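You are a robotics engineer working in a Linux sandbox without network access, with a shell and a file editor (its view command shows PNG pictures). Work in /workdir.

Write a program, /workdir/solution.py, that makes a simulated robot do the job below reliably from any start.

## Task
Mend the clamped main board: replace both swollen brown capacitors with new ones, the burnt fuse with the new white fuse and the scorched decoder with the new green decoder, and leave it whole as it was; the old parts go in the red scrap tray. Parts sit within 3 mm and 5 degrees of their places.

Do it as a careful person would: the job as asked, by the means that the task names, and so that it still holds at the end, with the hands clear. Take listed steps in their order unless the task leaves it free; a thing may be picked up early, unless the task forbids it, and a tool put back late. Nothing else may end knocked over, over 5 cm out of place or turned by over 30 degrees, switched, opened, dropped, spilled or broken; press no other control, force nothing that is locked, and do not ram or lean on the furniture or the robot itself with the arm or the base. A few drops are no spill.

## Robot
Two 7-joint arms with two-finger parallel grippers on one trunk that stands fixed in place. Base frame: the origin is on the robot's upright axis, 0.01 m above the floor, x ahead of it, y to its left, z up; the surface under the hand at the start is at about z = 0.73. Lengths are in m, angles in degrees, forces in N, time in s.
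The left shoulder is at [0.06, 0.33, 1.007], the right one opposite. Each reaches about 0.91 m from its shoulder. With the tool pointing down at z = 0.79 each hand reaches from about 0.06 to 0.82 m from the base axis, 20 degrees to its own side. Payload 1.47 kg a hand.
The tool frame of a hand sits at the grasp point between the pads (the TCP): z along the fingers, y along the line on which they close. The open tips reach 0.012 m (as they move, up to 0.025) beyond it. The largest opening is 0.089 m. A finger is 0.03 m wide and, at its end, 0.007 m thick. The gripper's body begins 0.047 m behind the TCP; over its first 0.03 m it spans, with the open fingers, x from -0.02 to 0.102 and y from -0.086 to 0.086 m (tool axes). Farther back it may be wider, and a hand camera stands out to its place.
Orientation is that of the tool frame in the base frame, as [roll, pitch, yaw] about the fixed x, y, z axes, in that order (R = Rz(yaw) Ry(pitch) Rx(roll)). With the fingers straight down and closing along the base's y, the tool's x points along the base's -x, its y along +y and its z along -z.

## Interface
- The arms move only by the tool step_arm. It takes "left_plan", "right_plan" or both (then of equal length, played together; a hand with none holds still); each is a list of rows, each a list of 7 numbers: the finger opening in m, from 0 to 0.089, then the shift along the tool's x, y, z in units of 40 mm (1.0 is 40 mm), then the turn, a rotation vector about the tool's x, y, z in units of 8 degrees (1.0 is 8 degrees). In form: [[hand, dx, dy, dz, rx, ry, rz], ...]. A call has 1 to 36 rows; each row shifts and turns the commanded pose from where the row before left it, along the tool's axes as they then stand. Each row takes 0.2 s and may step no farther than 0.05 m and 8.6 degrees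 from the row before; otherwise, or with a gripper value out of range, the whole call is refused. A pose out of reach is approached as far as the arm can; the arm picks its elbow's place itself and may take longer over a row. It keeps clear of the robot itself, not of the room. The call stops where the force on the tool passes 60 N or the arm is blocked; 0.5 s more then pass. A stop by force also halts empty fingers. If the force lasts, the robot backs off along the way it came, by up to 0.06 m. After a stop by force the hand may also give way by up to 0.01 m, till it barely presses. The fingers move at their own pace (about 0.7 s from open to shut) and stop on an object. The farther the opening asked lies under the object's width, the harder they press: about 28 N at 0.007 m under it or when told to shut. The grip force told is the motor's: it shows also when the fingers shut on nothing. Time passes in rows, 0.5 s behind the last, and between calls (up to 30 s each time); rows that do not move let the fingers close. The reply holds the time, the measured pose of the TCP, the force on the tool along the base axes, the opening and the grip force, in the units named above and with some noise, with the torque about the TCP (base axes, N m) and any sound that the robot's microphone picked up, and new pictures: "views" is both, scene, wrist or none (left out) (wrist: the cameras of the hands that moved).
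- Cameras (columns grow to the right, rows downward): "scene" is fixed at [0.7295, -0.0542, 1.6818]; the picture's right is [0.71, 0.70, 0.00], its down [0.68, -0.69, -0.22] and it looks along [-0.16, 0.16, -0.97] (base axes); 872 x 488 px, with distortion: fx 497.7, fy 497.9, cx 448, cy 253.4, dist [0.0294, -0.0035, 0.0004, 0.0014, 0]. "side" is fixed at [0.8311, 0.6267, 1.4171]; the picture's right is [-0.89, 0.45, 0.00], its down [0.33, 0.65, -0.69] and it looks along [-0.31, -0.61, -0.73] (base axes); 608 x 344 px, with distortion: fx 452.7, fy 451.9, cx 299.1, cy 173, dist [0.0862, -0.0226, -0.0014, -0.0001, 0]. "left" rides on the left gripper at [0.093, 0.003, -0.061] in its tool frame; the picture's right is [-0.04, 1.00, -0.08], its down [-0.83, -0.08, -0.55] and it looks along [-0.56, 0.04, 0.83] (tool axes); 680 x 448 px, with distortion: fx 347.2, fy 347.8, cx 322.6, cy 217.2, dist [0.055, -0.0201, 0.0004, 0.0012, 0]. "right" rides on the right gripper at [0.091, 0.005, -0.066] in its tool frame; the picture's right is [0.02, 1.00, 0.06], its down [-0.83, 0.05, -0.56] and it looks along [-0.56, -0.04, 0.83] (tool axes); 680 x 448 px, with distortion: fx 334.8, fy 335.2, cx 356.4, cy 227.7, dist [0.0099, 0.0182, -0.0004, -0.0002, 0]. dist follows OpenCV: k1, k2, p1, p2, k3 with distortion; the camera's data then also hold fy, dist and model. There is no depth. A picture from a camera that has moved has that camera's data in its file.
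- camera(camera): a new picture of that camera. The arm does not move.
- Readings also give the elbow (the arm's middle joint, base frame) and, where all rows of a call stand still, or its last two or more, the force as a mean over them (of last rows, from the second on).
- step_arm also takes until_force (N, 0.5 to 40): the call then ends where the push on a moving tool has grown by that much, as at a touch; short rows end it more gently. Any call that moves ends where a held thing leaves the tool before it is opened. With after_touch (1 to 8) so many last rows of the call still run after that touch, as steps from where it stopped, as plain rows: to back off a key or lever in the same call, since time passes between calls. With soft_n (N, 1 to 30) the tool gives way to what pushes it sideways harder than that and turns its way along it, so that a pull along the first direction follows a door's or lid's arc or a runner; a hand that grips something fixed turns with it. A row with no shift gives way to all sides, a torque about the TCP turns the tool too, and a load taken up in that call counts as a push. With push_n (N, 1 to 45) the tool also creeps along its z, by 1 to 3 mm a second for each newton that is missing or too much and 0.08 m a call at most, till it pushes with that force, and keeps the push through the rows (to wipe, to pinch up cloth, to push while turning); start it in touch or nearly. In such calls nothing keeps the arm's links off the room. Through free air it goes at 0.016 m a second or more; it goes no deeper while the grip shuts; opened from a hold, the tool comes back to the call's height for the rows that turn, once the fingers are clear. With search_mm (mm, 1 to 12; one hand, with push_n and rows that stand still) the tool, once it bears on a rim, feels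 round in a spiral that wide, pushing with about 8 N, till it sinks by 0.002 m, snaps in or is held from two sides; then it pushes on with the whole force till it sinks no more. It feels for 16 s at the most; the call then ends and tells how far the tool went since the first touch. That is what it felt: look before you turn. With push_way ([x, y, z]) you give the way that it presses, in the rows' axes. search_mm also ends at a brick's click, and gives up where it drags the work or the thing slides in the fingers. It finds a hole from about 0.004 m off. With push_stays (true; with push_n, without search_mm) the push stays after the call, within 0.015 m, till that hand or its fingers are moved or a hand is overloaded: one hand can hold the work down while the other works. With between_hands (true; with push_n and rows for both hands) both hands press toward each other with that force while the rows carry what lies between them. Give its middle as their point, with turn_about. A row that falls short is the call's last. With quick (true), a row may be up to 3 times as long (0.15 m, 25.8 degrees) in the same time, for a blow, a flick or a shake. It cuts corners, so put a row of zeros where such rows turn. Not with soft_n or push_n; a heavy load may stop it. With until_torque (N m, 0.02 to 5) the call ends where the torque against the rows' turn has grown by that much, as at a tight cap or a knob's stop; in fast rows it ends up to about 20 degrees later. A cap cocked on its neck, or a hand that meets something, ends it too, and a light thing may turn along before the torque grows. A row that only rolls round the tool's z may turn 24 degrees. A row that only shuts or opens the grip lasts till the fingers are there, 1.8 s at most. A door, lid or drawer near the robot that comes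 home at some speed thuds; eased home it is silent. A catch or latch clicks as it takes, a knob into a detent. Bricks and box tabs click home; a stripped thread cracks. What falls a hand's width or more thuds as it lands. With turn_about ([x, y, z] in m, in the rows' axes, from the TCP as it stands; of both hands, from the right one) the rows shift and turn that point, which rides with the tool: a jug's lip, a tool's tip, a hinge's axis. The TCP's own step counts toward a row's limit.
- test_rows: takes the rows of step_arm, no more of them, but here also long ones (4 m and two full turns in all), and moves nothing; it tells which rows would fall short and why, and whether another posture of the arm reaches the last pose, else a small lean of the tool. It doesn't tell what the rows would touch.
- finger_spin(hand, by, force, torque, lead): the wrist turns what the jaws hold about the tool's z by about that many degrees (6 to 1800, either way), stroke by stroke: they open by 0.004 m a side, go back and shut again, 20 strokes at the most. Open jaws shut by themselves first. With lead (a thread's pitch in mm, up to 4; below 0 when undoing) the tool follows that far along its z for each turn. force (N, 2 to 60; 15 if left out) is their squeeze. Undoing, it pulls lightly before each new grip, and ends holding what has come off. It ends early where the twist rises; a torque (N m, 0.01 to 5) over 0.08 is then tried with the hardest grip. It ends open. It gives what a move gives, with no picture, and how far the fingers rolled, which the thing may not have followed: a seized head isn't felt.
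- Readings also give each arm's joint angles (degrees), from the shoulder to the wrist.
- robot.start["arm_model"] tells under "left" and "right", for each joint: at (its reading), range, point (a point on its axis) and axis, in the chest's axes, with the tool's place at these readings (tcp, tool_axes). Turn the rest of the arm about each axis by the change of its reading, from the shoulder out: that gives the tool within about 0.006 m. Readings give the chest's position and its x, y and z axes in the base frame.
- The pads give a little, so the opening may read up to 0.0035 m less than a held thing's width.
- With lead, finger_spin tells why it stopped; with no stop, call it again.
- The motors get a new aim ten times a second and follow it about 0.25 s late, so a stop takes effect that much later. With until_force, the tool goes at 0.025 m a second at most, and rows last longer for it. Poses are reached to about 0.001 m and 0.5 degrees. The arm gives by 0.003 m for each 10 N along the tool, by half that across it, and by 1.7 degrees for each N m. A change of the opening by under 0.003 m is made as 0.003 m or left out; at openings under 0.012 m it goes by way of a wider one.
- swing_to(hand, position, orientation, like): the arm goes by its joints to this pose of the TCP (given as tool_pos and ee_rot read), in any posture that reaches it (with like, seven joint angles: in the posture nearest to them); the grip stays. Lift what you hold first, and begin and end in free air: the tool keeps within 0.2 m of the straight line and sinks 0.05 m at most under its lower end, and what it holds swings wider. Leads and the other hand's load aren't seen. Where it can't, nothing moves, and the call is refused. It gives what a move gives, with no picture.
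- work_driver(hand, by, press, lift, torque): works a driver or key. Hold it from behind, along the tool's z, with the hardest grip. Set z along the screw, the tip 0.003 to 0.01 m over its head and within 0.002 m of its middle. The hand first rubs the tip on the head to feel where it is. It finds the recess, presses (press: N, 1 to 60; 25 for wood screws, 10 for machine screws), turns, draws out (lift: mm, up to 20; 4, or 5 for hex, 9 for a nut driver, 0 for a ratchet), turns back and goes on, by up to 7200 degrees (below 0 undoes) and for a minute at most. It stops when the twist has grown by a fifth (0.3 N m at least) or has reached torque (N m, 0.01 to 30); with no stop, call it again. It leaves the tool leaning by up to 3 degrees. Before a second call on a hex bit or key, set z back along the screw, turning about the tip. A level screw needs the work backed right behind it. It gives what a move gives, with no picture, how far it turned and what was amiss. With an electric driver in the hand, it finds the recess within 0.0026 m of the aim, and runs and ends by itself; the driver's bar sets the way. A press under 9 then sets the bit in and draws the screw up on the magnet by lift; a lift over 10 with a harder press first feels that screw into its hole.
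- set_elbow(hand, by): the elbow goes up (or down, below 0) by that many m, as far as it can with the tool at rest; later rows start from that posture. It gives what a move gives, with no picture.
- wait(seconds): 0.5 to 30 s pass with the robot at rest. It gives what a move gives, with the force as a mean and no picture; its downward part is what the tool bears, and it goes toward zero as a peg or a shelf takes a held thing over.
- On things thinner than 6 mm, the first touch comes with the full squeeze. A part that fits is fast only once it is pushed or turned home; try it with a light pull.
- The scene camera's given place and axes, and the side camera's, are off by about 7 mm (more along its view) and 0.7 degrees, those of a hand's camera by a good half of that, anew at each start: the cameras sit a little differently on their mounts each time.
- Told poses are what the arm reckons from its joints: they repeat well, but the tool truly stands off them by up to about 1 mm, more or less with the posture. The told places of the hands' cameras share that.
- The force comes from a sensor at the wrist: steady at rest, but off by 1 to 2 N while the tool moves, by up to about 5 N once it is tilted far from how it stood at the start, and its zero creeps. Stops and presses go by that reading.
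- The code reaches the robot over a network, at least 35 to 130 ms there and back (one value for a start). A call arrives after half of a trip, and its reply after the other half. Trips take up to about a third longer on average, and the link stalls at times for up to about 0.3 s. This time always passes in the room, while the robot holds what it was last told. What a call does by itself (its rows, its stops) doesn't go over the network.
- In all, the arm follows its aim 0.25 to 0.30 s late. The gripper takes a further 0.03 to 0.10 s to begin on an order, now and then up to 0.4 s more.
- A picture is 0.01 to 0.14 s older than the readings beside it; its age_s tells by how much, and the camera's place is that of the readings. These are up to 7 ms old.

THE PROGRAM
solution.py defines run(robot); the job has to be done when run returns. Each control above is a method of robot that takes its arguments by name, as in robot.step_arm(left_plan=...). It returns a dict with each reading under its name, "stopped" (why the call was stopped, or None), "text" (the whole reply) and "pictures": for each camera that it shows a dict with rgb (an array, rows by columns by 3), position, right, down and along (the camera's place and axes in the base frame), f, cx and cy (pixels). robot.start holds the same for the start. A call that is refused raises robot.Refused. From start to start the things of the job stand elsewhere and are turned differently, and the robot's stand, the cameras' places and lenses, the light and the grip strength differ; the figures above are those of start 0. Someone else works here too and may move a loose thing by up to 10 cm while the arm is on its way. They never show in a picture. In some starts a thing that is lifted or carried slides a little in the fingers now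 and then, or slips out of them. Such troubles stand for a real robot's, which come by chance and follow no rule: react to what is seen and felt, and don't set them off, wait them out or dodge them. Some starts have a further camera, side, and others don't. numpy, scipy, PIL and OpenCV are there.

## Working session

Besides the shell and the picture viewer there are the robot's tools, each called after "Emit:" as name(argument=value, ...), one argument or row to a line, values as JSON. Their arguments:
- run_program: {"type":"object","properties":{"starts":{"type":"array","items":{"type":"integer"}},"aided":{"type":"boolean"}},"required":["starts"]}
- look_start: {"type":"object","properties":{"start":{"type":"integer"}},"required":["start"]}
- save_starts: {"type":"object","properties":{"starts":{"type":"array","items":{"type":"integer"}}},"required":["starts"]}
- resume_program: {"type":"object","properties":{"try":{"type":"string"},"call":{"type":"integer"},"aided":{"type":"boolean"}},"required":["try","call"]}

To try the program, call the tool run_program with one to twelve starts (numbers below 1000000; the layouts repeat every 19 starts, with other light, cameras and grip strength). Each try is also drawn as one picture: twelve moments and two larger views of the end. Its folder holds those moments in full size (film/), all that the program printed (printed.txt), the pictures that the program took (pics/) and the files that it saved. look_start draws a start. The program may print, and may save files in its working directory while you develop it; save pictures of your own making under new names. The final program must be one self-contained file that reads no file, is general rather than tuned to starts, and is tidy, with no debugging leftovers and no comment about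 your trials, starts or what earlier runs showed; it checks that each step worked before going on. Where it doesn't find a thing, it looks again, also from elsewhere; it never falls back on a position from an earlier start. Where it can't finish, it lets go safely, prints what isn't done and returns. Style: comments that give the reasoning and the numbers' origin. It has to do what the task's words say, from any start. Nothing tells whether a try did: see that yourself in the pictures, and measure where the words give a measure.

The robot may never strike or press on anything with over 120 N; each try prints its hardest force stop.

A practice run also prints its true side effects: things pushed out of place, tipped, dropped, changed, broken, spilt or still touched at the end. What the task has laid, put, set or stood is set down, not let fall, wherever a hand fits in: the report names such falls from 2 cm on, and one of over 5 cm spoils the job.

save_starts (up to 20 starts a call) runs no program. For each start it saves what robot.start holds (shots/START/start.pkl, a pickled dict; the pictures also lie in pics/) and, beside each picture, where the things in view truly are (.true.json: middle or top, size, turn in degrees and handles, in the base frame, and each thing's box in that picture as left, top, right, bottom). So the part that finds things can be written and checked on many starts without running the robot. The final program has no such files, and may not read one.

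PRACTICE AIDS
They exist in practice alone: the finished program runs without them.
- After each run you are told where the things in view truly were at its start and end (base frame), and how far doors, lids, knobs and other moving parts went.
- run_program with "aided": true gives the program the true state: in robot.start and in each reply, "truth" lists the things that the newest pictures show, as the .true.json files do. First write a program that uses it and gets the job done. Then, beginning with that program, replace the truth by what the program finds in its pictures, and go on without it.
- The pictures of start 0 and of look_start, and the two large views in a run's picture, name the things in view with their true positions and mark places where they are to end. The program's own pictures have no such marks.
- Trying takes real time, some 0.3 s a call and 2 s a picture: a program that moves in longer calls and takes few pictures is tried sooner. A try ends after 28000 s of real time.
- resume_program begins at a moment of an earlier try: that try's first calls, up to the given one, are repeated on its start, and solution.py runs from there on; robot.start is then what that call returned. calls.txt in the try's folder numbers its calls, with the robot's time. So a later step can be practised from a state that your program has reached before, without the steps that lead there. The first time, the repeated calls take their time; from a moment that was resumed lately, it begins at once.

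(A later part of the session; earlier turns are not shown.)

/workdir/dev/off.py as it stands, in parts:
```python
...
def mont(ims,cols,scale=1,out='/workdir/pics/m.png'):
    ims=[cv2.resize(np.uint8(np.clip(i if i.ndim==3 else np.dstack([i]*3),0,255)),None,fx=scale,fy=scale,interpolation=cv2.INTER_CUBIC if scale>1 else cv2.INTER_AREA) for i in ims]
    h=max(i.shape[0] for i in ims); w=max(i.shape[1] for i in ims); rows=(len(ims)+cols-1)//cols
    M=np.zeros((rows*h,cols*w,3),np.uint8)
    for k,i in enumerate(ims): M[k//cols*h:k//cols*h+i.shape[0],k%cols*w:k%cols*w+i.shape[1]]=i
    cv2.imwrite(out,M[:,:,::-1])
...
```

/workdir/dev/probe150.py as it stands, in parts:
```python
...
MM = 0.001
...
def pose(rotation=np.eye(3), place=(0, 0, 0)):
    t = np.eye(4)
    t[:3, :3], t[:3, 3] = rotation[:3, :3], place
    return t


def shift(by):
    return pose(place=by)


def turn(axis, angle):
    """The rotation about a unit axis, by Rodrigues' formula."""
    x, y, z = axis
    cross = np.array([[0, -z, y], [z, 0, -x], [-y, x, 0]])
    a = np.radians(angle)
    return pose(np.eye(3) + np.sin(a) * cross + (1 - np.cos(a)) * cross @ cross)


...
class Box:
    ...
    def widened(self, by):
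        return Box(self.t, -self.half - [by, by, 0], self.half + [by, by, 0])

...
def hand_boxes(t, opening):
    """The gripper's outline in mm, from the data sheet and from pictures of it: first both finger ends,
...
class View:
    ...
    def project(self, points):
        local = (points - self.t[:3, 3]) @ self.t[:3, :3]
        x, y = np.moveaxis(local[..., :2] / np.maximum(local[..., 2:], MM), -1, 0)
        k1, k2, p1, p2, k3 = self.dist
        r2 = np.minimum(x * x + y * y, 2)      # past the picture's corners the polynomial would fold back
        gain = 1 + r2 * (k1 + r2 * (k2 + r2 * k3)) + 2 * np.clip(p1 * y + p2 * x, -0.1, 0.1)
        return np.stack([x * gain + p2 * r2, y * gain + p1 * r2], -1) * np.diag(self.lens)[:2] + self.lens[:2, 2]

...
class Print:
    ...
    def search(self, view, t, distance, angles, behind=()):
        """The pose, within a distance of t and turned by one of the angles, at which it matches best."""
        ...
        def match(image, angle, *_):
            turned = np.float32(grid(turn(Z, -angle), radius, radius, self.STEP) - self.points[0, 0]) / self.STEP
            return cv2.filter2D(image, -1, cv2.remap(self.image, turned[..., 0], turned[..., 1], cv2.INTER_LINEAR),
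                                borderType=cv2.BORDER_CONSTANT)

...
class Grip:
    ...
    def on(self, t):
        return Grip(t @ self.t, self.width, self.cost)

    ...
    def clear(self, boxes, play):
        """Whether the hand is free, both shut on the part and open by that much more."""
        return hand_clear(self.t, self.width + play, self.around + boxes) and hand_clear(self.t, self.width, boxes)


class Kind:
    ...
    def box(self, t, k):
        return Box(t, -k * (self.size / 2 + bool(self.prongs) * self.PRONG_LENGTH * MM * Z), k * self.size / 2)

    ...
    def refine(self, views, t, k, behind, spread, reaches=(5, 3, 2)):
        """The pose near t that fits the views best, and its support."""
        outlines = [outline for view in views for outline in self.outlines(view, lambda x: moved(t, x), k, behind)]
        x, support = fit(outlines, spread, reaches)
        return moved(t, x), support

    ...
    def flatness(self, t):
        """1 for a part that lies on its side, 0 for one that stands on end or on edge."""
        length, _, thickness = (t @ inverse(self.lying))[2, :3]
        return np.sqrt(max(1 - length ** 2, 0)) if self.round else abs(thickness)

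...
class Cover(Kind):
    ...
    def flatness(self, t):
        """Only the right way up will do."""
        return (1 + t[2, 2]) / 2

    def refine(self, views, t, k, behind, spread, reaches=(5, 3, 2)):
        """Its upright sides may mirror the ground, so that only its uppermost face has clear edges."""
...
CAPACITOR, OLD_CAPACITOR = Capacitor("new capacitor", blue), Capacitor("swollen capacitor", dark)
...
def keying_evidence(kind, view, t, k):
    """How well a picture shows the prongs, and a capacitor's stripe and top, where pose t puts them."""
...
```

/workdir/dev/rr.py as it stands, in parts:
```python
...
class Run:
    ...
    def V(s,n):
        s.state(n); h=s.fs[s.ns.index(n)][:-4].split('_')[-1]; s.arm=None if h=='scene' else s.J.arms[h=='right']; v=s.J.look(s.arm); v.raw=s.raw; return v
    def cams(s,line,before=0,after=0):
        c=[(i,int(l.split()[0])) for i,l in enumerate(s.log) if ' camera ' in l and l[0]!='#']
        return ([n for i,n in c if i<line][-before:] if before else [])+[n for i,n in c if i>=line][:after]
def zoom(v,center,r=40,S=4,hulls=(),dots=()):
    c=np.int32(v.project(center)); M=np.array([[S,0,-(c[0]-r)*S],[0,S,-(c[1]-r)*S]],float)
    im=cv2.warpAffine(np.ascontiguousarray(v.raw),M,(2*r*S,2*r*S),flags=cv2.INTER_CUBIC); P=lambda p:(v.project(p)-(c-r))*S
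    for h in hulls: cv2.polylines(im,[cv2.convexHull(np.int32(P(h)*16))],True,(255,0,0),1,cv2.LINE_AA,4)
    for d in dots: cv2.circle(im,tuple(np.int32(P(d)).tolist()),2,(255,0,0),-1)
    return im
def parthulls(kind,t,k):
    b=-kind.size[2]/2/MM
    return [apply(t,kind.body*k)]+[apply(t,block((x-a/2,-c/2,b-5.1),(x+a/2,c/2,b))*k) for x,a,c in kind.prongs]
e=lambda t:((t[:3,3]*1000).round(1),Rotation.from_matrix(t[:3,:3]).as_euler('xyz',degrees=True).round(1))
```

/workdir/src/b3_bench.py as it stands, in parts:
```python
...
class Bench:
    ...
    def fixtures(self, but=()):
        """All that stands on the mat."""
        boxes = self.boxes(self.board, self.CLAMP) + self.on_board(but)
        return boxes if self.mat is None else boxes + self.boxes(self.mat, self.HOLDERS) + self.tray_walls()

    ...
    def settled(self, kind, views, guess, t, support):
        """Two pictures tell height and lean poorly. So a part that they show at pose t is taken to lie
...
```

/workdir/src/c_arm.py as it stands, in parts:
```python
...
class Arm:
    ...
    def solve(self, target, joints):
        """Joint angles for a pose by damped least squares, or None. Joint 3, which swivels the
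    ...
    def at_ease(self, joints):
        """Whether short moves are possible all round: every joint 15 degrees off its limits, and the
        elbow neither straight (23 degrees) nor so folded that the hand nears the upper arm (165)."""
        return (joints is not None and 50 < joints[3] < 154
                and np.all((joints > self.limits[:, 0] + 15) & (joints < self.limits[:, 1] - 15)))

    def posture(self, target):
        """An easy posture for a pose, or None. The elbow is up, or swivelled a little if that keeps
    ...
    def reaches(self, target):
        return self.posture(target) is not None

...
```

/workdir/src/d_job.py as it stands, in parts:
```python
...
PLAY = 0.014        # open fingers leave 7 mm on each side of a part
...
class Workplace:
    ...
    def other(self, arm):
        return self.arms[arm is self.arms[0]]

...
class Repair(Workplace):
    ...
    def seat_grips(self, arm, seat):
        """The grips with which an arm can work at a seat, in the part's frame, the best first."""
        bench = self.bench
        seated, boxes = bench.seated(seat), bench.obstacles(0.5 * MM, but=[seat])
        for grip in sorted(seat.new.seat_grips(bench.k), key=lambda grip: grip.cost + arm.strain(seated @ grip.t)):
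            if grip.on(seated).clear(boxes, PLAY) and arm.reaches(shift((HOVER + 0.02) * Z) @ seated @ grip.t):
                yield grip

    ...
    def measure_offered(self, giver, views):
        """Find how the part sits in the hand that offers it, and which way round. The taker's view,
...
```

```bash
cd /workdir && cat src/c_arm.py; cat > dev/h1.py <<'E'
from rr import *
r=Run(sys.argv[1]); n=int(sys.argv[2]); v=r.V(n); J=r.J; B=r.B; giver=r.arm; taker=J.other(giver)
print(giver.name,[x.holds and x.holds.name for x in B.seats], e(B.board))
part=J.measure_offered(giver,[v]); print(e(giver.held),e(part))
boxes=[box.widened(MM) for box in hand_boxes(giver.at,giver.width)]
def deepest(grip):
    d=(grip.on(part@shift(b*MM*Z)) for b in range(6))
    return next((g for g in d if g.clear(boxes,PLAY)),None)
for seat in B.capacitors:
  for arm in J.arms:
    print('seat',seat.place,arm.name)
    for g in J.seat_grips(arm,seat):
        bf=part@shift(.05*Z)@g.t; d=deepest(g); re=taker.reaches(bf)
        print('  ',e(g.t),'%.1f'%g.cost,bool(d),re,bool(d) and re and taker.at_ease(taker.solve(d.t,taker.posture(bf))))
mont([v.raw],1)
E
cd dev && python h1.py 045_start109 207 | awk '{print}' | cut -c1-150 | head -90
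```

```text
# ---------------------------------------------------------------- the arms

class Slipped(Failed):
    """A part of this kind has got away at pose t."""

    def __init__(self, kind, t):
        super().__init__("the %s has slipped away" % kind.name)
        self.t = t


class NoWay(Failed):
    """The robot refused a move."""


class Arm:
    """One arm: its kinematics, its readings, its plain moves and its feeling for forces."""

    FLANGE = 0.097      # from the wrist's last bend to the flange
    RADIUS = 0.05       # of the links
    PLAIN_FORCE = 27    # the most that a plain move presses with before the arm counts as blocked

    def __init__(self, robot, name, heard):
        self.robot, self.name = robot, name
        self.heard = heard                      # the sounds since they were last cleared; both arms share them
        self.side = 1 if name == "left" else -1
        model = robot.start["arm_model"][name]
        chest = pose(np.array(robot.start["chest axes"]).T, robot.start["chest position"])
        self.zero, self.limits = np.array(model["at"]), np.array(model["range"])
        self.pivots, self.axes = apply(chest, model["point"]), unit(np.array(model["axis"]) @ chest[:3, :3].T)
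        self.tool = chest @ pose(np.array(model["tool_axes"]).T, model["tcp"])
        self.shoulder = self.pivots[0]
        self.load, self.held = None, None       # the kind of part in the hand, and its pose in the tool's frame
        self.level = None                       # the hand's attitude in which that part is at rest
        self.read(robot.start)
        self.aim, self.grip, self.tare = self.at, min(self.width, OPEN), self.force
        self.eye = inverse(self.at) @ View(robot.start["pictures"][name]).t
        self.eye_correction = np.zeros(6)

    def read(self, reply):
        rotation = Rotation.from_euler("xyz", reply[self.name + "_ee_rot"], degrees=True).as_matrix()
        self.at = pose(rotation, reply[self.name + "_tool_pos"])
        self.force = np.array(reply[self.name + "_force"])
        self.width = reply[self.name + "_grip_width"]
        self.joints = np.array(reply[self.name + "_joint angles"])
        sounds = {sound for sound in ("pop", "snap") if sound in str(reply.get("heard"))}
        if "pop" in sounds:     # what has popped loose is no longer home
            self.heard.discard("snap")
        self.heard.update(sounds)

    def forward(self, joints):
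        """The tool's pose, and each joint's pivot and axis, at these joint angles."""
        t, pivots, axes = pose(), [], []
        for pivot, axis, angle in zip(self.pivots, self.axes, joints - self.zero):
            pivots.append(t[:3, :3] @ pivot + t[:3, 3])
            axes.append(t[:3, :3] @ axis)
            step = turn(axis, angle)
            step[:3, 3] = pivot - step[:3, :3] @ pivot
            t = t @ step
        return t @ self.tool, np.array(pivots), np.array(axes)

    def bones(self, joints):
        """The tool's pose, and points along the middle of the links from the elbow to the flange."""
        t, pivots, axes = self.forward(joints)
        corners = (pivots[2], pivots[3], pivots[4] - axes[4] * (axes[4] @ (pivots[4] - pivots[3])), pivots[4],
                   pivots[6] - self.FLANGE * t[:3, 2], pivots[6])
        return t, np.vstack([np.linspace(a, b, n) for a, b, n in zip(corners, corners[1:], (2, 2, 9, 2, 3))])

    def solve(self, target, joints):
        """Joint angles for a pose by damped least squares, or None. Joint 3, which swivels the
        elbow, keeps its angle. A radian weighs as much as 0.3 m, about the hand's length."""
        joints = np.array(joints, float)
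        for _ in range(25):
            t, pivots, axes = self.forward(joints)
            miss = np.r_[target[:3, 3] - t[:3, 3], 0.3 * t[:3, :3] @ np.radians(turn_between(t, target))]
            if np.linalg.norm(miss) < MM:
                joints[6] = (joints[6] + 180) % 360 - 180
                return joints
            jacobian = np.vstack([np.cross(axes, t[:3, 3] - pivots).T, 0.3 * axes.T])
            jacobian[:, 2] = 0
            step = np.degrees(jacobian.T @ np.linalg.solve(jacobian @ jacobian.T + 1e-4 * np.eye(6), miss))
            joints += step * min(1, 30 / np.abs(step[:6]).max())
            joints[:6] = np.clip(joints[:6], *self.limits[:6].T)
        return None

    def at_ease(self, joints):
        """Whether short moves are possible all round: every joint 15 degrees off its limits, and the
        elbow neither straight (23 degrees) nor so folded that the hand nears the upper arm (165)."""
        return (joints is not None and 50 < joints[3] < 154
                and np.all((joints > self.limits[:, 0] + 15) & (joints < self.limits[:, 1] - 15)))

    def posture(self, target):
        """An easy posture for a pose, or None. The elbow is up, or swivelled a little if that keeps
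        the forearm from rolling over, which would make a wide swing of the way there."""
        wrist = apply(target @ inverse(self.tool), self.pivots[6]) - self.FLANGE * target[:3, 2] - self.shoulder
        if not 0.22 < np.linalg.norm(wrist) < 0.72:     # upper arm 0.298 + forearm 0.351 + wrist offset 0.076
            return None
        for swivel, bend in itertools.product((0, 30, -30), (50, -50)):
            guess = [-self.side * (heading(wrist) + swivel), 30, self.side * swivel, 100, 0, bend, 0]
            joints = self.solve(target, guess)
            if self.at_ease(joints) and abs(joints[4]) < 100:
                return joints
        return None

    def reaches(self, target):
        return self.posture(target) is not None

    def strain(self, target):
        """A cost for a pose: 1 with the camera turned to the shoulder, at full stretch or folded up."""
        wrist = apply(target, -0.28 * Z) - self.shoulder
        return (1 - unit(wrist[:2]) @ target[:2, 0]) / 2 + ramp(abs(np.linalg.norm(wrist) - 0.51), 0.09, 0.22)

    def rows(self, targets, step):
        """Rows along straight lines through the targets, within the limits of a row."""
        rows, last = [], self.aim
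        for target in targets:
            way, spin = target[:3, 3] - last[:3, 3], turn_between(last, target)
            count = int(max(1, np.ceil(np.linalg.norm(way) / step - 1e-6), np.ceil(np.linalg.norm(spin) / 8)))
            for i in range(count):
                axes = blend(last, target, i / count)[:3, :3]
                rows.append([float(v) for v in (self.grip, *(way @ axes / count / 0.04), *(spin / count / 8))])
            last = target
        return rows

    def order(self, control, **arguments):
        """Make a call, take its readings, and give the reason why it was stopped, if it was."""
        try:
            reply = control(**arguments)
        except self.robot.Refused as refusal:
            raise NoWay("a move of the %s arm was refused (%s)" % (self.name, refusal))
        self.read(reply)
        stopped = reply["stopped"] or ""
        if self.load and (self.width < 2 * MM or "left the tool" in stopped):
            lost, self.load, self.aim = self.load, None, self.at
            raise Slipped(lost, self.at @ self.held)
        return stopped

    def move(self, *targets, step=0.03, loaded=False, **options):
        """Go through the targets on straight lines. True if a touch (until_force) ended the move. One
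        that is loaded, that is in touch, may fall short or be stopped: the next begins where it ended."""
        rows = self.rows(targets, step)
        for first in range(0, len(rows), 36):
            stopped = self.order(self.robot.step_arm, **{self.name + "_plan": rows[first:first + 36]}, **options)
            if stopped:
                break
        distance, angle = apart(self.at, targets[-1])
        short = not loaded and (distance > (8 + np.linalg.norm(self.force)) * MM or angle > 6)
        self.aim = self.at if stopped or short else targets[-1]
        touched = "as much as was asked" in stopped
        if (stopped or short) and not touched and not loaded:
            raise Failed("the %s arm did not get there (%s)" % (self.name, stopped or "out of reach"))
        return touched

    def move_by(self, way, **options):
        return self.move(shift(way) @ self.aim, **options)

    def swing(self, target, joints, halvings=3):
        """Go to a pose by the joints. A swing that the robot refuses is made in halves, and a short
        piece that it still refuses on a straight line."""
        angles = Rotation.from_matrix(target[:3, :3]).as_euler("xyz", degrees=True)
        try:
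            stopped = self.order(self.robot.swing_to, hand=self.name, position=target[:3, 3].tolist(),
                                 orientation=angles.tolist(), like=joints.tolist())
        except NoWay:
            if not halvings:
                self.move(target)
                return
            middle = (self.joints + joints) / 2
            self.swing(self.forward(middle)[0], middle, halvings - 1)
            self.swing(target, joints, halvings - 1)
            return
        self.aim = self.at if stopped else target
        if stopped:
            raise Failed("the %s arm was stopped (%s)" % (self.name, stopped))

    def settle(self, target):
        """Go to a pose exactly. Friction in the joints leaves a plain move a millimetre short; a
        shake that dies away frees them. What error is left is halved, lest it be overcorrected."""
        shake = (0, 1.6, 1.6, -1.2, -1.2, 0.9, 0.9, -0.6, -0.6, 0.3, 0.3, 0)
        for _ in range(4):
            self.move(*[shift(np.full(3, off * MM)) @ target for off in shake], step=0.012)
            error = np.linalg.norm((self.at[:3, 3] - target[:3, 3]) * [1, 1, 0.4])
            if error < 0.5 * MM and apart(self.at, target)[1] < 0.7:
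                return
            self.aim = blend(target, self.at, 0.5 if error < 2 * MM else 0.9)

        self.load, self.grip = None, float(min(opening, OPEN))
        self.move(self.aim)

    def close_on(self, kind, t, width):
        """Shut the fingers on a part at pose t. The pads may give by 3.5 mm."""
        opening, self.tare = self.grip, self.force
        self.set_grip(0)
        if abs(self.width - width) > 3.5 * MM:
            self.set_grip(opening)
            raise Failed("the %s hand missed the %s" % (self.name, kind.name))
        self.load, self.held, self.level = kind, inverse(self.at) @ t, self.at
        self.held[1, 3] = 0      # the pads centre it

    def approach(self, target):
        """Go to a pose on a way that should be free; True if something is met after all."""
        self.tare = self.force
        return self.move(target, until_force=4)

    def touch(self, way):
        """Feel along a way at 10 mm/s; True if something is met. 3 N is just above the error of
        the force while the tool moves."""
        self.tare = self.force
        return self.move_by(way, step=2 * MM, until_force=3)

    def pressure(self):
        return self.force[2] - self.tare[2]

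    def give(self):
        """How far the tool yields to a force: 0.7 mm/N, and as the arm turns about its shoulder,
        0.4 mm/N more at right angles to it."""
        out = unit((self.at[:3, 3] - self.shoulder) * [1, 1, 0])
        return (0.7 * np.eye(3) + 0.4 * (np.outer(out, Z) + np.outer(Z, out))) * MM

    def bear(self, force):
        """In touch, press down with that force (or pull, below 0) and not sideways."""
        self.move_by(0.9 * self.give() @ (self.force - self.tare - force * Z), loaded=True)

    def press(self, force):
        """Bear down harder. From 27 N on the tool lags so far behind a plain move that the arm soon
        counts as blocked, so there the robot's own push does it, along the way that the arm has given.
        That may count as blocked too, but only at its end, so it is given time to reach the force."""
        if force < self.PLAIN_FORCE:
            self.bear(force)
            return
        for gentler in (12, 21):
            if self.pressure() < gentler - 4:
                self.bear(gentler)
        lag, before = self.aim[:3, 3] - self.at[:3, 3], max(self.pressure(), 10)
        rows = self.rows([self.aim] * int(max(8, 5 + (force - before) / 2)), 1)
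        stopped = self.order(self.robot.step_arm, **{self.name + "_plan": rows},
                             push_n=float(np.clip(-force * unit(lag)[2], 1, 45)),
                             push_way=(unit(lag) @ self.aim[:3, :3]).tolist())
        self.aim = self.at if stopped else shift(lag * self.pressure() / before) @ self.at

    def push_in(self, home, sink, catches_above=1.0, prongs=None):
        """In touch, press down by 2 N more at a time, until there is a snap, plain moves can do no more or
        the tool has sunk so far under its home. It is steered to stay over that place, lest it push
        the part over, but yields to what guides the part. Only half of the arm's sideways give is
        allowed for, as the part may give instead. While it may be caught on a rim, it is wiggled. A part
        with prongs, whose tips have that pose, is also rocked: at 14 N, where weak pads start to slide,
        and at 20 N."""
        rocks = [] if prongs is None else [14, 20]
        for step in range(26):
            height = self.at[2, 3] - home[2]
            if "snap" in self.heard or self.pressure() > self.PLAIN_FORCE - 2 or height < -sink:
                break
            if rocks and self.pressure() > rocks[0] and height > catches_above:
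                rocks.pop(0)
                self.rock(prongs)
                continue
            steer = 0.7 * (home - self.at[:3, 3]) + 0.25 * MM * (self.force - self.tare) - 1.1 * self.give() @ Z
            self.move_by([*steer[:2], -1.6 * MM], loaded=True)
            if step % 5 == 1 and height > catches_above:
                self.wiggle()

    def relax(self):
        """Take the force off, as far as it can be felt."""
        for _ in range(4):
            self.bear(0)
            if np.linalg.norm(self.force - self.tare) < 2.5:
                break
        self.aim = self.at

    def wiggle(self):
        """In touch, circle twice by a millimetre, so that friction lets prongs slide into their slots."""
        circle = [shift(apply(turn(Z, angle), MM * X)) @ self.aim for angle in range(0, 720, 60)]
        self.move(*circle, self.aim, loaded=True)

    def rock(self, pivot):
        """In touch, lean to and fro about the y axis of a pose, less each time. A tight socket takes up to
        28 N to let both prongs in at once; rocking puts the whole push on each of them in turn."""
        pivot = shift(self.aim[:3, 3] - self.at[:3, 3]) @ pivot
        angles = (3, 6, 6, 6, 0, -6, -6, -6, 0, 5, 5, 5, 0, -4, -4, -4, 0, 2, 2, 0)
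        self.move(*[pivot @ turn(Y, angle) @ inverse(pivot) @ self.aim for angle in angles], loaded=True)
right [None, None, 'burnt fuse', 'scorched decoder', 'shield cover'] (array([606.5,   2.6, 769.8]), array([  0. ,   0. , -90.3]))
(array([-19.5,  -0.1,  15.8]), array([-90.1,   9.8, -89.8])) (array([430.6,  25.3, 862. ]), array([135. ,  -6.7,  -6.8]))
seat [-0.05  0.02  0.02] left
   (array([-0. ,  0. , 24.7]), array([180.,   0.,  60.])) 0.0 False False False
   (array([-0. ,  0. , 24.7]), array([180.,   0.,  90.])) 0.0 False False False
   (array([-0. ,  0. , 24.7]), array([180.,   0.,  30.])) 0.0 False False False
   (array([-2.1, -3.7, 24.3]), array([180., -10.,  60.])) 0.4 False False False
   (array([-0. , -4.3, 24.3]), array([180., -10.,  90.])) 0.4 False False False
   (array([-0. , -0. , 24.7]), array([-180.,    0.,  120.])) 0.0 False False False
   (array([-3.7, -2.1, 24.3]), array([180., -10.,  30.])) 0.4 False False False
   (array([ 0. ,  0. , 24.7]), array([180.,   0.,   0.])) 0.0 False False False
   (array([ 2.1, -3.7, 24.3]), array([180., -10., 120.])) 0.4 False False False
   (array([-0. , -0. , 24.7]), array([180.,   0., 150.])) 0.0 False False False
   (array([-4.2, -7.3, 23.2]), array([180., -20.,  60.])) 0.8 False False False
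   (array([ 0. ,  0. , 24.7]), array([180.,   0., -30.])) 0.0 False False False
   (array([-4.3,  0. , 24.3]), array([180., -10.,   0.])) 0.4 False False False
   (array([-0. , -8.4, 23.2]), array([180., -20.,  90.])) 0.8 False False False
   (array([-0. ,  0. , 27.2]), array([180.,   0.,  60.])) 0.6 False False False
   (array([-7.3, -4.2, 23.2]), array([180., -20.,  30.])) 0.8 False False False
   (array([-0. ,  0. , 27.2]), array([180.,   0.,  90.])) 0.6 False False False
   (array([-0. , -0. , 24.7]), array([180.,   0., 180.])) 0.0 False False False
   (array([-0. ,  0. , 27.2]), array([180.,   0.,  30.])) 0.6 False False False
   (array([-2.1, -3.7, 26.8]), array([180., -10.,  60.])) 1.0 False False False
   (array([-0. , -4.3, 26.8]), array([180., -10.,  90.])) 1.0 False False False
   (array([ 4.2, -7.3, 23.2]), array([180., -20., 120.])) 0.8 False False False
   (array([ 0. ,  0. , 24.7]), array([180.,   0., -60.])) 0.0 False False False
   (array([ 2.1,  3.7, 24.3]), array([180.,  10.,  60.])) 0.4 False False False
   (array([-0. ,  4.3, 24.3]), array([180.,  10.,  90.])) 0.4 False False False
   (array([ 3.7,  2.1, 24.3]), array([180.,  10.,  30.])) 0.4 False False False
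   (array([-2.1,  3.7, 24.3]), array([180.,  10., 120.])) 0.4 False False False
   (array([-0. , -0. , 27.2]), array([-180.,    0.,  120.])) 0.6 False False False
   (array([-3.7, -2.1, 26.8]), array([180., -10.,  30.])) 1.0 False False False
   (array([ 4.3,  0. , 24.3]), array([180.,  10.,   0.])) 0.4 False False False
   (array([-3.7,  2.1, 24.3]), array([180.,  10., 150.])) 0.4 False False False
   (array([ 3.7, -2.1, 24.3]), array([180., -10., 150.])) 0.4 False False False
   (array([ 3.7, -2.1, 24.3]), array([180.,  10., -30.])) 0.4 False False False
   (array([-8.4,  0. , 23.2]), array([180., -20.,   0.])) 0.8 False False False
   (array([ 0. , -0. , 24.7]), array([ 180.,    0., -150.])) 0.0 False False False
   (array([-4.3, -0. , 24.3]), array([180.,  10., 180.])) 0.4 False False False
   (array([ 0. ,  0. , 27.2]), array([180.,   0.,   0.])) 0.6 False False False
   (array([ 2.1, -3.7, 24.3]), array([180.,  10., -60.])) 0.4 False False False
   (array([ 0. , -0. , 24.7]), array([180.,   0., -90.])) 0.0 False False False
   (array([ -6.1, -10.6,  21.4]), array([180., -30.,  60.])) 1.2 False False False
   (array([-3.7, -2.1, 24.3]), array([ 180.,   10., -150.])) 0.4 False False False
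   (array([ -0. , -12.3,  21.4]), array([180., -30.,  90.])) 1.2 False False False
   (array([ 0. , -4.3, 24.3]), array([180.,  10., -90.])) 0.4 False False False
   (array([ 2.1, -3.7, 26.8]), array([180., -10., 120.])) 1.0 False False False
   (array([-3.7,  2.1, 24.3]), array([180., -10., -30.])) 0.4 False False False
   (array([-0. , -0. , 27.2]), array([180.,   0., 150.])) 0.6 False False False
   (array([-10.6,  -6.1,  21.4]), array([180., -30.,  30.])) 1.2 False True False
   (array([-8.4, -0. , 23.2]), array([180.,  20., 180.])) 0.8 False False False
   (array([-4.2, -7.3, 25.7]), array([180., -20.,  60.])) 1.4 False False False
   (array([ 0. ,  0. , 27.2]), array([180.,   0., -30.])) 0.6 False False False
   (array([-4.3,  0. , 26.8]), array([180., -10.,   0.])) 1.0 False False False
   (array([-0. , -8.4, 25.7]), array([180., -20.,  90.])) 1.4 False False False
   (array([ 4.2, -7.3, 23.2]), array([180.,  20., -60.])) 0.8 False False False
   (array([  6.1, -10.6,  21.4]), array([180., -30., 120.])) 1.2 False False False
   (array([ 7.3, -4.2, 23.2]), array([180.,  20., -30.])) 0.8 False False False
   (array([-7.3, -4.2, 25.7]), array([180., -20.,  30.])) 1.4 False False False
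   (array([ 7.3, -4.2, 23.2]), array([180., -20., 150.])) 0.8 False False False
   (array([-7.3,  4.2, 23.2]), array([180.,  20., 150.])) 0.8 False False False
   (array([ 4.3, -0. , 24.3]), array([180., -10., 180.])) 0.4 False False False
   (array([-12.3,   0. ,  21.4]), array([180., -30.,   0.])) 1.2 False True False
   (array([-0. , -0. , 27.2]), array([180.,   0., 180.])) 0.6 False False False
   (array([-7.3, -4.2, 23.2]), array([ 180.,   20., -150.])) 0.8 False False False
   (array([ 4.2, -7.3, 25.7]), array([180., -20., 120.])) 1.4 False False False
   (array([ 0. , -8.4, 23.2]), array([180.,  20., -90.])) 0.8 False False False
   (array([ 8.4,  0. , 23.2]), array([180.,  20.,   0.])) 0.8 False False False
   (array([ 0. ,  0. , 27.2]), array([180.,   0., -60.])) 0.6 False False False
   (array([ 2.1,  3.7, 26.8]), array([180.,  10.,  60.])) 1.0 False False False
   (array([-0. ,  4.3, 26.8]), array([180.,  10.,  90.])) 1.0 False False False
   (array([ 3.7,  2.1, 26.8]), array([180.,  10.,  30.])) 1.0 False False False
   (array([-2.1,  3.7, 24.3]), array([180., -10., -60.])) 0.4 False False False
   (array([-2.1,  3.7, 26.8]), array([180.,  10., 120.])) 1.0 False False False
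   (array([-4.2, -7.3, 23.2]), array([ 180.,   20., -120.])) 0.8 False False False
   (array([ 4.3,  0. , 26.8]), array([180.,  10.,   0.])) 1.0 False False False
   (array([-4.2,  7.3, 23.2]), array([180.,  20., 120.])) 0.8 False False False
   (array([-12.3,  -0. ,  21.4]), array([180.,  30., 180.])) 1.2 False True False
   (array([-3.7,  2.1, 26.8]), array([180.,  10., 150.])) 1.0 False False False
   (array([ 3.7, -2.1, 26.8]), array([180., -10., 150.])) 1.0 False False False
   (array([ 3.7, -2.1, 26.8]), array([180.,  10., -30.])) 1.0 False False False
   (array([-8.4,  0. , 25.7]), array([180., -20.,   0.])) 1.4 False False False
   (array([ 0. , -0. , 27.2]), array([ 180.,    0., -150.])) 0.6 False False False
   (array([-4.3, -0. , 26.8]), array([180.,  10., 180.])) 1.0 False False False
   (array([-7.3,  4.2, 23.2]), array([180., -20., -30.])) 0.8 False False False
   (array([ 2.1, -3.7, 26.8]), array([180.,  10., -60.])) 1.0 False False False
   (array([  6.1, -10.6,  21.4]), array([180.,  30., -60.])) 1.2 False False False
   (array([ 0. , -0. , 27.2]), array([180.,   0., -90.])) 0.6 False False False
   (array([ -6.1, -10.6,  23.9]), array([180., -30.,  60.])) 1.8 False False False
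   (array([-3.7, -2.1, 26.8]), array([ 180.,   10., -150.])) 1.0 False False FalseTraceback (most recent call last):
  File "/workdir/dev/h1.py", line 14, in <module>
    print('  ',e(g.t),'%.1f'%g.cost,bool(d),re,bool(d) and re and taker.at_ease(taker.solve(d.t,taker.posture(bf))))
    ~~~~~^^^^^^^^^^^^^^^^^^^^^^^^^^^^^^^^^^^^^^^^^^^^^^^^^^^^^^^^^^^^^^^^^^^^^^^^^^^^^^^^^^^^^^^^^^^^^^^^^^^^^^^^^^^
BrokenPipeError: [Errno 32] Broken pipe
```

```bash
cd /workdir/dev && cat > h2.py <<'E'
from rr import *
r=Run('045_start109'); ims=[]
t=pose(Rotation.from_euler('xyz',[90,10,-54],degrees=True).as_matrix(),[.4118,-.0515,.7478])
for n in (192,194,198):
    v=r.V(n); ims.append(zoom(v,t[:3,3],45,4)); 
v=r.V(207); a=r.arm; ims.append(zoom(v,(a.at@a.held)[:3,3],60,3))
for n in (192,194,198):
    v=r.V(n); ims.append(zoom(v,t[:3,3],45,4,parthulls(CAPACITOR,t,r.B.k))); 
v=r.V(207); a=r.arm; print(e(a.held)); ims.append(zoom(v,(a.at@a.held)[:3,3],60,3,parthulls(CAPACITOR,a.at@a.held,r.B.k)))
mont(ims,4)
E
python h2.py
```

```text
(array([-19.3,   0. ,  17.5]), array([-90. ,  -9.8,  90. ]))
```

View /workdir/pics/m.png

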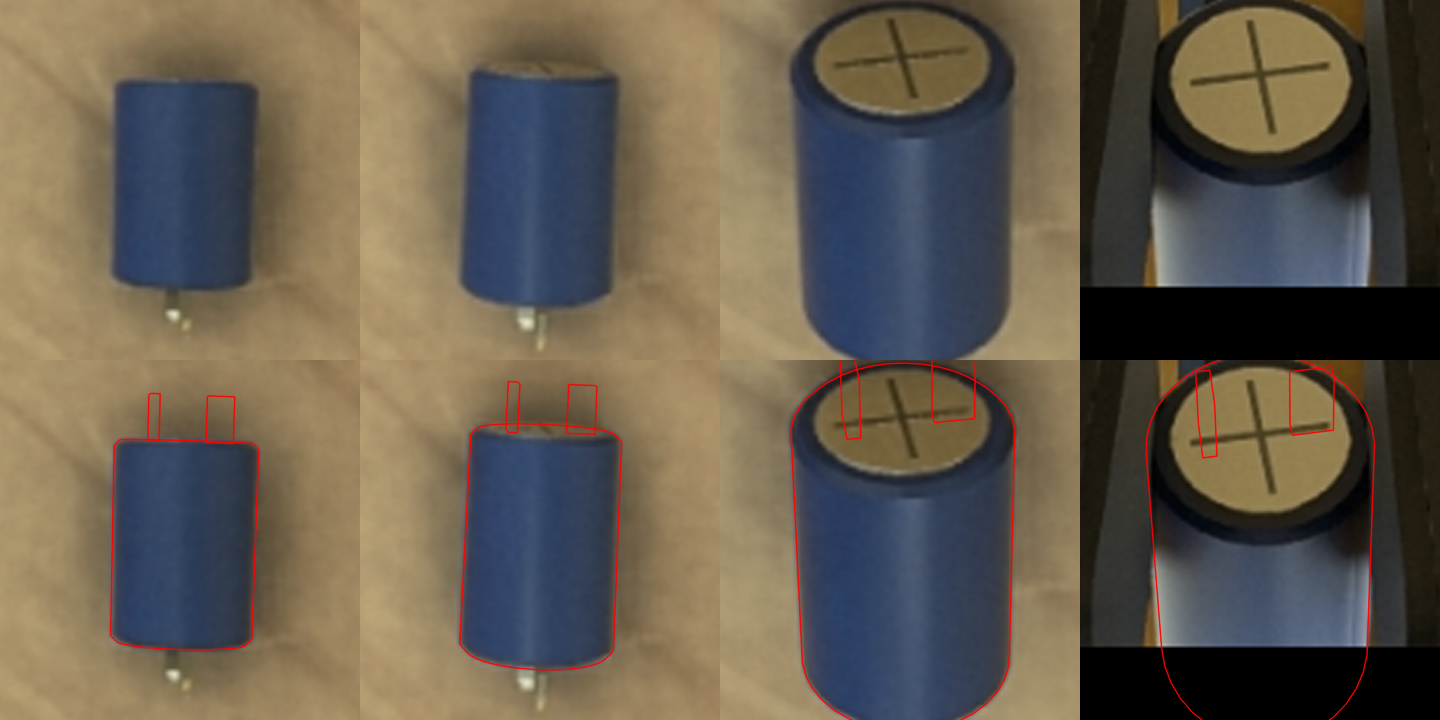

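```bash
cd /workdir/dev && cat > h3.py <<'E'
from rr import *
r=Run('045_start109')
t=pose(Rotation.from_euler('xyz',[90,10,-54],degrees=True).as_matrix(),[.4118,-.0515,.7478])
vs=[r.V(n) for n in (192,194,198)]; k=r.B.k; print(k)
for end in (0,180):
    for roll in range(0,360,10):
        T=t@turn(X,end)@turn(Z,roll)
        ev=[keying_evidence(CAPACITOR,v,T,k) for v in vs]
        if sum(ev[:2])>0.8: print(end,roll,np.round(ev,2),'stripe up %.2f'%-T[2,0])
E
python h3.py; cd ..; sed -n 1,226p src/b3_bench.py | grep -n "def settled" -A32; ls dev | tr '\n' ' '
```

```text
1.2841912706667273
0 0 [0.87 0.96 0.56] stripe up 0.17
0 190 [0.69 0.71 0.14] stripe up 0.00
0 200 [ 0.3   0.78 -0.04] stripe up 0.17
180 0 [0.87 0.86 1.36] stripe up 0.17
180 160 [0.23 0.79 0.83] stripe up 0.17
180 170 [0.66 0.72 0.93] stripe up -0.00
112:    def settled(self, kind, views, guess, t, support):
113-        """Two pictures tell height and lean poorly. So a part that they show at pose t is taken to lie
114-        flat, there or as first guessed, if that fits about as well, or if it fits fairly and there is
115-        nothing near for it to lean on."""
116-        fits = [kind.refine(views, self.laid_flat(kind, start), self.k, self.fixtures(), (2, 2, 0.02, 0.02, 0.02, 4))
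117-                for start in ((t,) if kind.flatness(t) > 0.9 else (t, guess))]
118-        flat, flat_support = max(fits, key=lambda found: found[1])
119-        around = kind.extent(flat, self.k).widened(2 * MM).surface(0.005) + 2 * MM * Z
120-        alone = not self.cluttered(t[:3, 3]) and all(box.distance(around).min() > 0 for box in self.obstacles())
121-        on_brink = abs(self.off_mat(t[:3, 3])) < 3 * MM      # there it may have tipped, by 20 degrees or more
122-        if alone and kind.flatness(t) > (0.96 if on_brink else 0.7) and flat_support > 0.4:
123-            return flat
124-        possible = t[2, 3] < flat[2, 3] or self.has_room(kind.box(flat, self.k))
125-        return flat if possible and flat_support > support - (0.25 if alone and kind.round else 0.1) else t
126-
127-    def samples(self, view):
128-        """Samples of the mat's colour and of the table's in a view."""
129-        points = self.onto_ground(grid(self.mat, 0.45, 0.3, 0.01))
130-        rgb, seen = view.ground(points, self.fixtures())
131-        return [rgb[seen & ~self.in_tray(points) & (side * self.off_mat(points) > 0)] for side in (-1, 1)]
132-
133-    def mat_colour(self, view):
134-        return np.median([(100, 100, 85), *self.samples(view)[0]], 0)       # with no mat in view, a warm grey
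135-
136-    def balance(self, view):
137-        """The gains that give the mat its usual bluish cast. Warm light would halve a capacitor's blue."""
138-        mat = self.mat_colour(view)
139-        return np.array([1, 1, 1.07 * mat[:2].max() / mat[2]])
140-
141-    def plain(self, view, points):
142-        """Which points show the colour of the mat or of the table, whichever lies under them or beside them."""
143-        rgb = view.colours(view.project(points))
144-        mat, table = (resembles(rgb, sample) & (side * self.off_mat(points) > -0.015)
G.npy a1.py a2.py a3.py a4.py a5.py a6.py a7.py a8.py a9.py base.py blk.py c1.py c2.py cal0L.npy cal0R.npy cal1.py cal2.py cal4L.npy cal4R.npy cal7L.npy cal7R.npy cal_0.pkl cal_011_start20.pkl cal_011_start25.pkl cal_011_start30.pkl cal_011_start31.pkl cal_011_start36.pkl cal_4.pkl cal_7.pkl cases50.pkl e0.py e1.py e2.py e3.py e30.py e31.py e32.py e33.py e34.py e35.py e36.py e37.py e38.py e39.py e4.py e40.py e41.py e42.py e43.py e44.py e45.py e46.py e47.py e48.py e49.py e5.py e50.py e6.py e7.py e8.py e9.py ed.py final_033.py final_037.py final_040.py fing.py fing2.py h1.py h2.py h3.py heights.py i1.py i2.py i3.py ins.py j1.py j2.py j3.py j4.py j5.py k1.py k2.py kin.py lay.py lint.py log.py mont.py off.py p1.py p2.py pp.py probe.py probe150.py probe_head.py probe_head2.py probe_tail.py prof.py pulls.py pulls2.py q1.py q10.py q2.py q3.py q4.py q5.py q6.py q7.py q8.py q9.py r12.py res.py rr.py s0.txt s90.txt sim.py slips.py snappop.py st.py sv.py t1.py t151.py t156.py t2.py t3.py t30.py t31.py t32.py t33.py t34.py t35.py t36.py t37.py t38.py t39.py t4.py t40.py t40d.py t41.py t42.py t43.py t44.py t45.py t46.py t47.py t4b.py t5.py t50.py t51.py t52.py t6.py t7.py t8.py v1.py v2.py vis.py x1.py x2.py z.py z2.py z3.py 
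```

```bash
cd /workdir/dev && grep -l "keying_evidence\|key_turn" *.py | tr '\n' ' '; echo; ls ../runs/*/rec.pkl | wc -l; ls ../runs/*/rec.pkl | cut -d/ -f3 | tr '\n' ' '; echo; grep -c "cannot be handed" ../runs/*/printed.txt | grep -v ":0"; nproc; cat t50.py | head -50
```

```text
a7.py e37.py e48.py final_033.py final_037.py final_040.py h3.py k1.py probe150.py t6.py 
78
014_start1 014_start2 014_start3 014_start5 014_start6 014_start8 015_start3 015_start5 016_start10 016_start11 016_start12 016_start9 020_start13 020_start14 020_start15 020_start16 020_start17 020_start18 021_start1 021_start2 021_start3 021_start5 024_start3 025_start3 026_start100 026_start101 026_start102 026_start103 026_start104 026_start105 026_start106 026_start107 027_start105 027_start106 027_start108 027_start109 028_start105 028_start108 028_start109 028_start110 029_start111 029_start112 029_start113 029_start114 030_start115 030_start116 030_start117 030_start118 030_start119 030_start120 030_start121 030_start122 031_start122 032_start123 032_start124 032_start125 032_start126 032_start127 032_start128 032_start129 032_start130 034_start133 034_start137 035_start116 035_start124 035_start133 035_start137 036_start116 036_start124 036_start133 036_start137 039_start145 039_start151 041_start156 045_start109 045_start112 045_start145 045_start156 
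../runs/013_start2/printed.txt:2
../runs/040_start164/printed.txt:1
../runs/045_start109/printed.txt:3
../runs/045_start145/printed.txt:1
2
from rr import *
import re,warnings; warnings.simplefilter('ignore')
T=lambda p,a: pose(Rotation.from_euler('xyz',a,degrees=True).as_matrix(),np.array(p)/1000)
def spill(kind,v,t,B):
    o=kind.outlines(v,lambda x:t,B.k,B.fixtures())[0]; p,a=o.edges(None)
    if not len(p): return 0
    px=o.pixels(None,p); out=unit(o.pixels(None,a)-px)[:,::-1]*[1,-1]
    return np.mean(kind.tone(v.colours(px+3*out)*(B.balance(v) if kind is CAPACITOR else 1))>.45)
cases=[]
for f in sorted(glob.glob('/workdir/runs/0[2-9]*/rec.pkl')):
    name=f.split('/')[-2]
    if int(name[:3])<24: continue
    try: r=Run(name)
    except Exception as ex: continue
    if r.R.rstrip('/').split('/')[-1]!=name: continue
    step=''
    for i,l in enumerate(r.log):
        if re.match(r'# >> (remove|fit_new|uncover)',l): step=l
        m=re.match(r'# examine -> T\(\[(.*?)\] \[(.*?)\]',l)
        if m and 'fit_new' in step and ('capacitor' in step or 'decoder' in step):
            kind=CAPACITOR if 'capacitor' in step else DECODER
            t=T(np.array(m.group(1).split(),float),np.array(m.group(2).split(),float))
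            js=[j for j in range(i) if r.log[j].startswith('# spot_loose')]
            ns=r.cams(i,2)
            try: vs=[r.V(n) for n in ns]
            except Exception as ex: print(name,ex); continue
            cases.append((name,i,ns,kind.name,t,kind.flatness(t),[spill(kind,v,t,r.B) for v in vs],bool(r.B.cluttered(t[:3,3]))))
pickle.dump(cases,open('cases50.pkl','wb')); print(len(cases))
for c in cases:
    if c[5]<.9 or max(c[6])>.06: print(c[0],c[2],c[3],e(c[4])[0],'flat %.2f'%c[5],np.round(c[6],2),c[7])
```

```bash
cd /workdir && sed -n 1,140p src/b1_vision.py
```

```text
# ---------------------------------------------------------------- pictures

class View:
    """A picture with its camera. `hands` are the boxes of the hands, which may hide things in it."""

    def __init__(self, picture, hands=(), correction=np.zeros(6)):
        self.rgb = cv2.GaussianBlur(np.float32(picture["rgb"]), (0, 0), 0.6)
        self.lens = np.array([[picture["f"], 0, picture["cx"]], [0, picture.get("fy", picture["f"]), picture["cy"]],
                              [0, 0, 1]])
        self.dist = np.array(picture.get("dist", np.zeros(5)), float)
        self.t = frame(picture["along"], picture["down"], picture["position"]) @ nudge(correction)
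        self.hands = hands

    def project(self, points):
        local = (points - self.t[:3, 3]) @ self.t[:3, :3]
        x, y = np.moveaxis(local[..., :2] / np.maximum(local[..., 2:], MM), -1, 0)
        k1, k2, p1, p2, k3 = self.dist
        r2 = np.minimum(x * x + y * y, 2)      # past the picture's corners the polynomial would fold back
        gain = 1 + r2 * (k1 + r2 * (k2 + r2 * k3)) + 2 * np.clip(p1 * y + p2 * x, -0.1, 0.1)
        return np.stack([x * gain + p2 * r2, y * gain + p1 * r2], -1) * np.diag(self.lens)[:2] + self.lens[:2, 2]

    def colours(self, pixels):
        pixels = np.float32(pixels)
        flat = pixels.reshape(len(pixels), -1, 2)
        found = cv2.remap(self.rgb, flat, None, cv2.INTER_LINEAR, borderMode=cv2.BORDER_REPLICATE)
        return found.reshape(*pixels.shape[:-1], 3)

    def sees(self, points, boxes=()):
        """Which points lie in the picture, with no hand and none of the boxes in front of them."""
        pixels = self.project(points)
        seen = np.all((pixels > 3) & (pixels < np.array(self.rgb.shape[1::-1]) - 4), -1)
        for box in (*self.hands, *boxes):
            seen[seen] = ~box.between(self.t[:3, 3], points[seen])
        return seen

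    def ground(self, points, boxes=()):
        """The colours on a grid that lies behind the hands and boxes, and which points are in sight."""
        free = np.ones(self.rgb.shape[:2], np.uint8)
        for box in (*self.hands, *boxes):
            if apply(inverse(self.t), box.corners())[:, 2].min() > 0.01:
                cv2.fillConvexPoly(free, cv2.convexHull(np.int32(self.project(box.corners()))), 0)
        pixels = np.float32(self.project(points))
        return self.colours(pixels), cv2.remap(free, pixels, None, cv2.INTER_NEAREST) > 0


def grid(t, half_x, half_y, step):
    """Points on the xy plane of a pose: x grows with the column, y with the row."""
    x, y = np.meshgrid(*(np.arange(-round(half / step), round(half / step) + 1) * step for half in (half_x, half_y)))
    return apply(t, np.stack([x, y, 0 * x], -1))


# A tone maps colours to a number that is high on one kind of thing. Hues are taken as shares of the
# brightness, so shade hardly changes them; the 30 counts added calm the grain in dark places.

def ramp(value, low, high):
    return np.clip((value - low) / (high - low), 0, 1)


def excess(rgb, channel):
    """By how much one colour outweighs both others."""
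    return (rgb[..., channel] - np.maximum(rgb[..., channel - 1], rgb[..., channel - 2])) / (rgb.sum(-1) + 30)


def green(rgb):
    return ramp(excess(rgb, 1), -0.03, 0.17)     # the slate mat has about 0, board and decoder 0.2


def blue(rgb):
    return ramp(excess(rgb, 2), 0.02, 0.2)       # the mat has about 0.02, a capacitor 0.13 to 0.2


def red(rgb):
    """Red and pink, but not the orange of a wooden table, whose green lies midway."""
    r, g, b = np.moveaxis(rgb, -1, 0)
    return ramp((r - g - np.maximum(g - b, 0)) / (r + g + b + 30), 0, 0.3)


def cool(rgb):
    """The slate mat against the wooden table."""
    return ramp((rgb[..., 2] - rgb[..., 0]) / (rgb.sum(-1) + 30), -0.14, -0.03)


def white(rgb):
    return np.log(rgb.min(-1) + 15)


def dark(rgb):
    return -np.log(rgb.mean(-1) + 20)


def resembles(rgb, sample):
    """Where the colour is that of most of the sample, be it in half shade."""
    if not len(sample):
        return np.zeros(rgb.shape[:-1], bool)
    ratio = np.log((rgb + 20) / (np.median(sample, 0) + 20))
    return (np.ptp(ratio, axis=-1) < 0.22) & (abs(ratio.mean(-1)) < 0.6)


def strip_mean(image, angle, length, width, along=0, across=0):
    """At each pixel, the mean over a turned rectangle that lies so far along and across from it."""
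    size = int(np.hypot(length / 2 + abs(along), width / 2 + abs(across))) + 1
    x, y = np.moveaxis(grid(turn(Z, -angle), size, size, 1)[..., :2], -1, 0)
    kernel = ramp(length / 2 - abs(x - along), -0.5, 0.5) * ramp(width / 2 - abs(y - across), -0.5, 0.5)
    return cv2.filter2D(np.float32(image), -1, np.float32(kernel / kernel.sum()))


def patch_score(image, angle, length, width):
    """How much a rectangle stands out from a rim around it that is a third of its width wide."""
    inside = strip_mean(image, angle, length, width)
    outer = length + width / 1.5, width + width / 1.5
    share = length * width / np.prod(outer)
    return inside - 0.8 * (strip_mean(image, angle, *outer) - share * inside) / (1 - share)


def ridge_score(image, angle, length, width):
    """How much both halves of a thin bar stand out from each of its sides and ends. A mere step in
    brightness or a longer line gets nothing."""
    halves = [strip_mean(image, angle, length / 2, width * 0.8, along=s * length / 4) for s in (-1, 1)]
    around = [strip_mean(image, angle, length / 2, width, along=a * length / 4, across=s * 1.3 * width)
              for a in (-1, 1) for s in (-1, 1)]
    around += [strip_mean(image, angle, 1.5 * width, width, along=s * (length / 2 + 1.3 * width)) for s in (-1, 1)]
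    return (np.minimum(*halves) + np.mean(halves, 0)) / 2 - np.max(around, 0)


def frame_score(slopes, angle, length, width):
    """How clearly all four sides of a rectangle are edges; `slopes` are a map's along x and along y."""
    along, across = (np.linalg.norm(x * slopes[0] + y * slopes[1], axis=-1) for x, y in turn(Z, angle)[:2, :2].T)
    sides = [strip_mean(ramp(across - along, 0.02, 0.12), angle, length, 2, across=s * width / 2) for s in (-1, 1)]
    sides += [strip_mean(ramp(along - across, 0.02, 0.12), angle, 2, width, along=s * length / 2) for s in (-1, 1)]
    return (np.mean(sides, 0) + np.min(sides, 0)) / 2


def best_rectangles(image, points, size, scorer=patch_score, allowed=True, count=1, angles=range(0, 180, 10)):
    """The best places and headings for a rectangle in a level map, as (score, pose)."""
    step = np.linalg.norm(points[0, 1, :2] - points[0, 0, :2])
    scores = np.array([scorer(image, angle, *np.divide(size, step)) for angle in angles])
    best, found = scores.max(0) * allowed, []
    for _ in range(count):
```

```bash
cd /workdir/dev && cat > h4.py <<'E'
from rr import *
import re,warnings; warnings.simplefilter('ignore')
T=lambda m: pose(Rotation.from_euler('xyz',np.array(m.group(2).split(),float),degrees=True).as_matrix(),np.array(m.group(1).split(),float)/1000)
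P=r'T\(\[(.*?)\] \[(.*?)\]'
cases=[]
for f in sorted(glob.glob('/workdir/runs/0[1-9]*/rec.pkl')):
    name=f.split('/')[-2]
    try: r=Run(name)
    except Exception as ex: print(name,ex); continue
    if r.R.rstrip('/').split('/')[-1]!=name: continue
    step=''
    for i,l in enumerate(r.log):
        if re.match(r'# >> (remove|fit_new|uncover)',l): step=l
        m=re.match('# examine -> '+P,l)
        if m and 'fit_new' in step and 'capacitor' in step:
            t=T(m); ns=r.cams(i,2); truth=None; hov=None; grip=None; helds=[]
            for j in range(i+1,min(i+60,len(r.log))):
                lj=r.log[j]
                if lj.startswith('# examine') or lj.startswith('# >> set_') : break
                if lj.startswith('# >> pick_up') and hov is None:
                    hov=r.cams(j,0,1); g=re.search(r'Grip\('+P,lj); grip=g and T(g)
                mm=re.match('# measure_offered '+P,lj)
                if mm: helds.append(T(mm))
            if grip is not None and helds: truth=grip@helds[-1]
            try: vs=[r.V(n) for n in ns+(hov or [])]
            except Exception as ex: print(name,ex); continue
            if CAPACITOR.flatness(t)>.7:
                t2=r.B.settled(CAPACITOR,vs[:2],t,*CAPACITOR.refine(vs[:2],t,r.B.k,r.B.fixtures(),(1,1,1,2,2,2)))
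            else: t2=t
            for v in vs:
                c=np.int32(v.project(t[:3,3])); x0,y0=max(c[0]-110,0),max(c[1]-110,0)
                v.rgb=v.rgb[y0:c[1]+110,x0:c[0]+110].copy(); v.raw=v.raw[y0:c[1]+110,x0:c[0]+110].copy(); v.lens[0,2]-=x0; v.lens[1,2]-=y0
                v.hands=[b.__dict__ for b in v.hands]
            cases.append(dict(name=name,line=i,ns=ns,t=t2,was=t,truth=truth,sure=len(helds),k=r.B.k,vs=[v.__dict__ for v in vs]))
pickle.dump(cases,open('cases_key.pkl','wb')); print(len(cases),sum(c['truth'] is not None for c in cases))
E
time python h4.py | tail -20
```

```text
300 124
real	0m38.243s
user	0m28.993s
sys	0m4.386s
```

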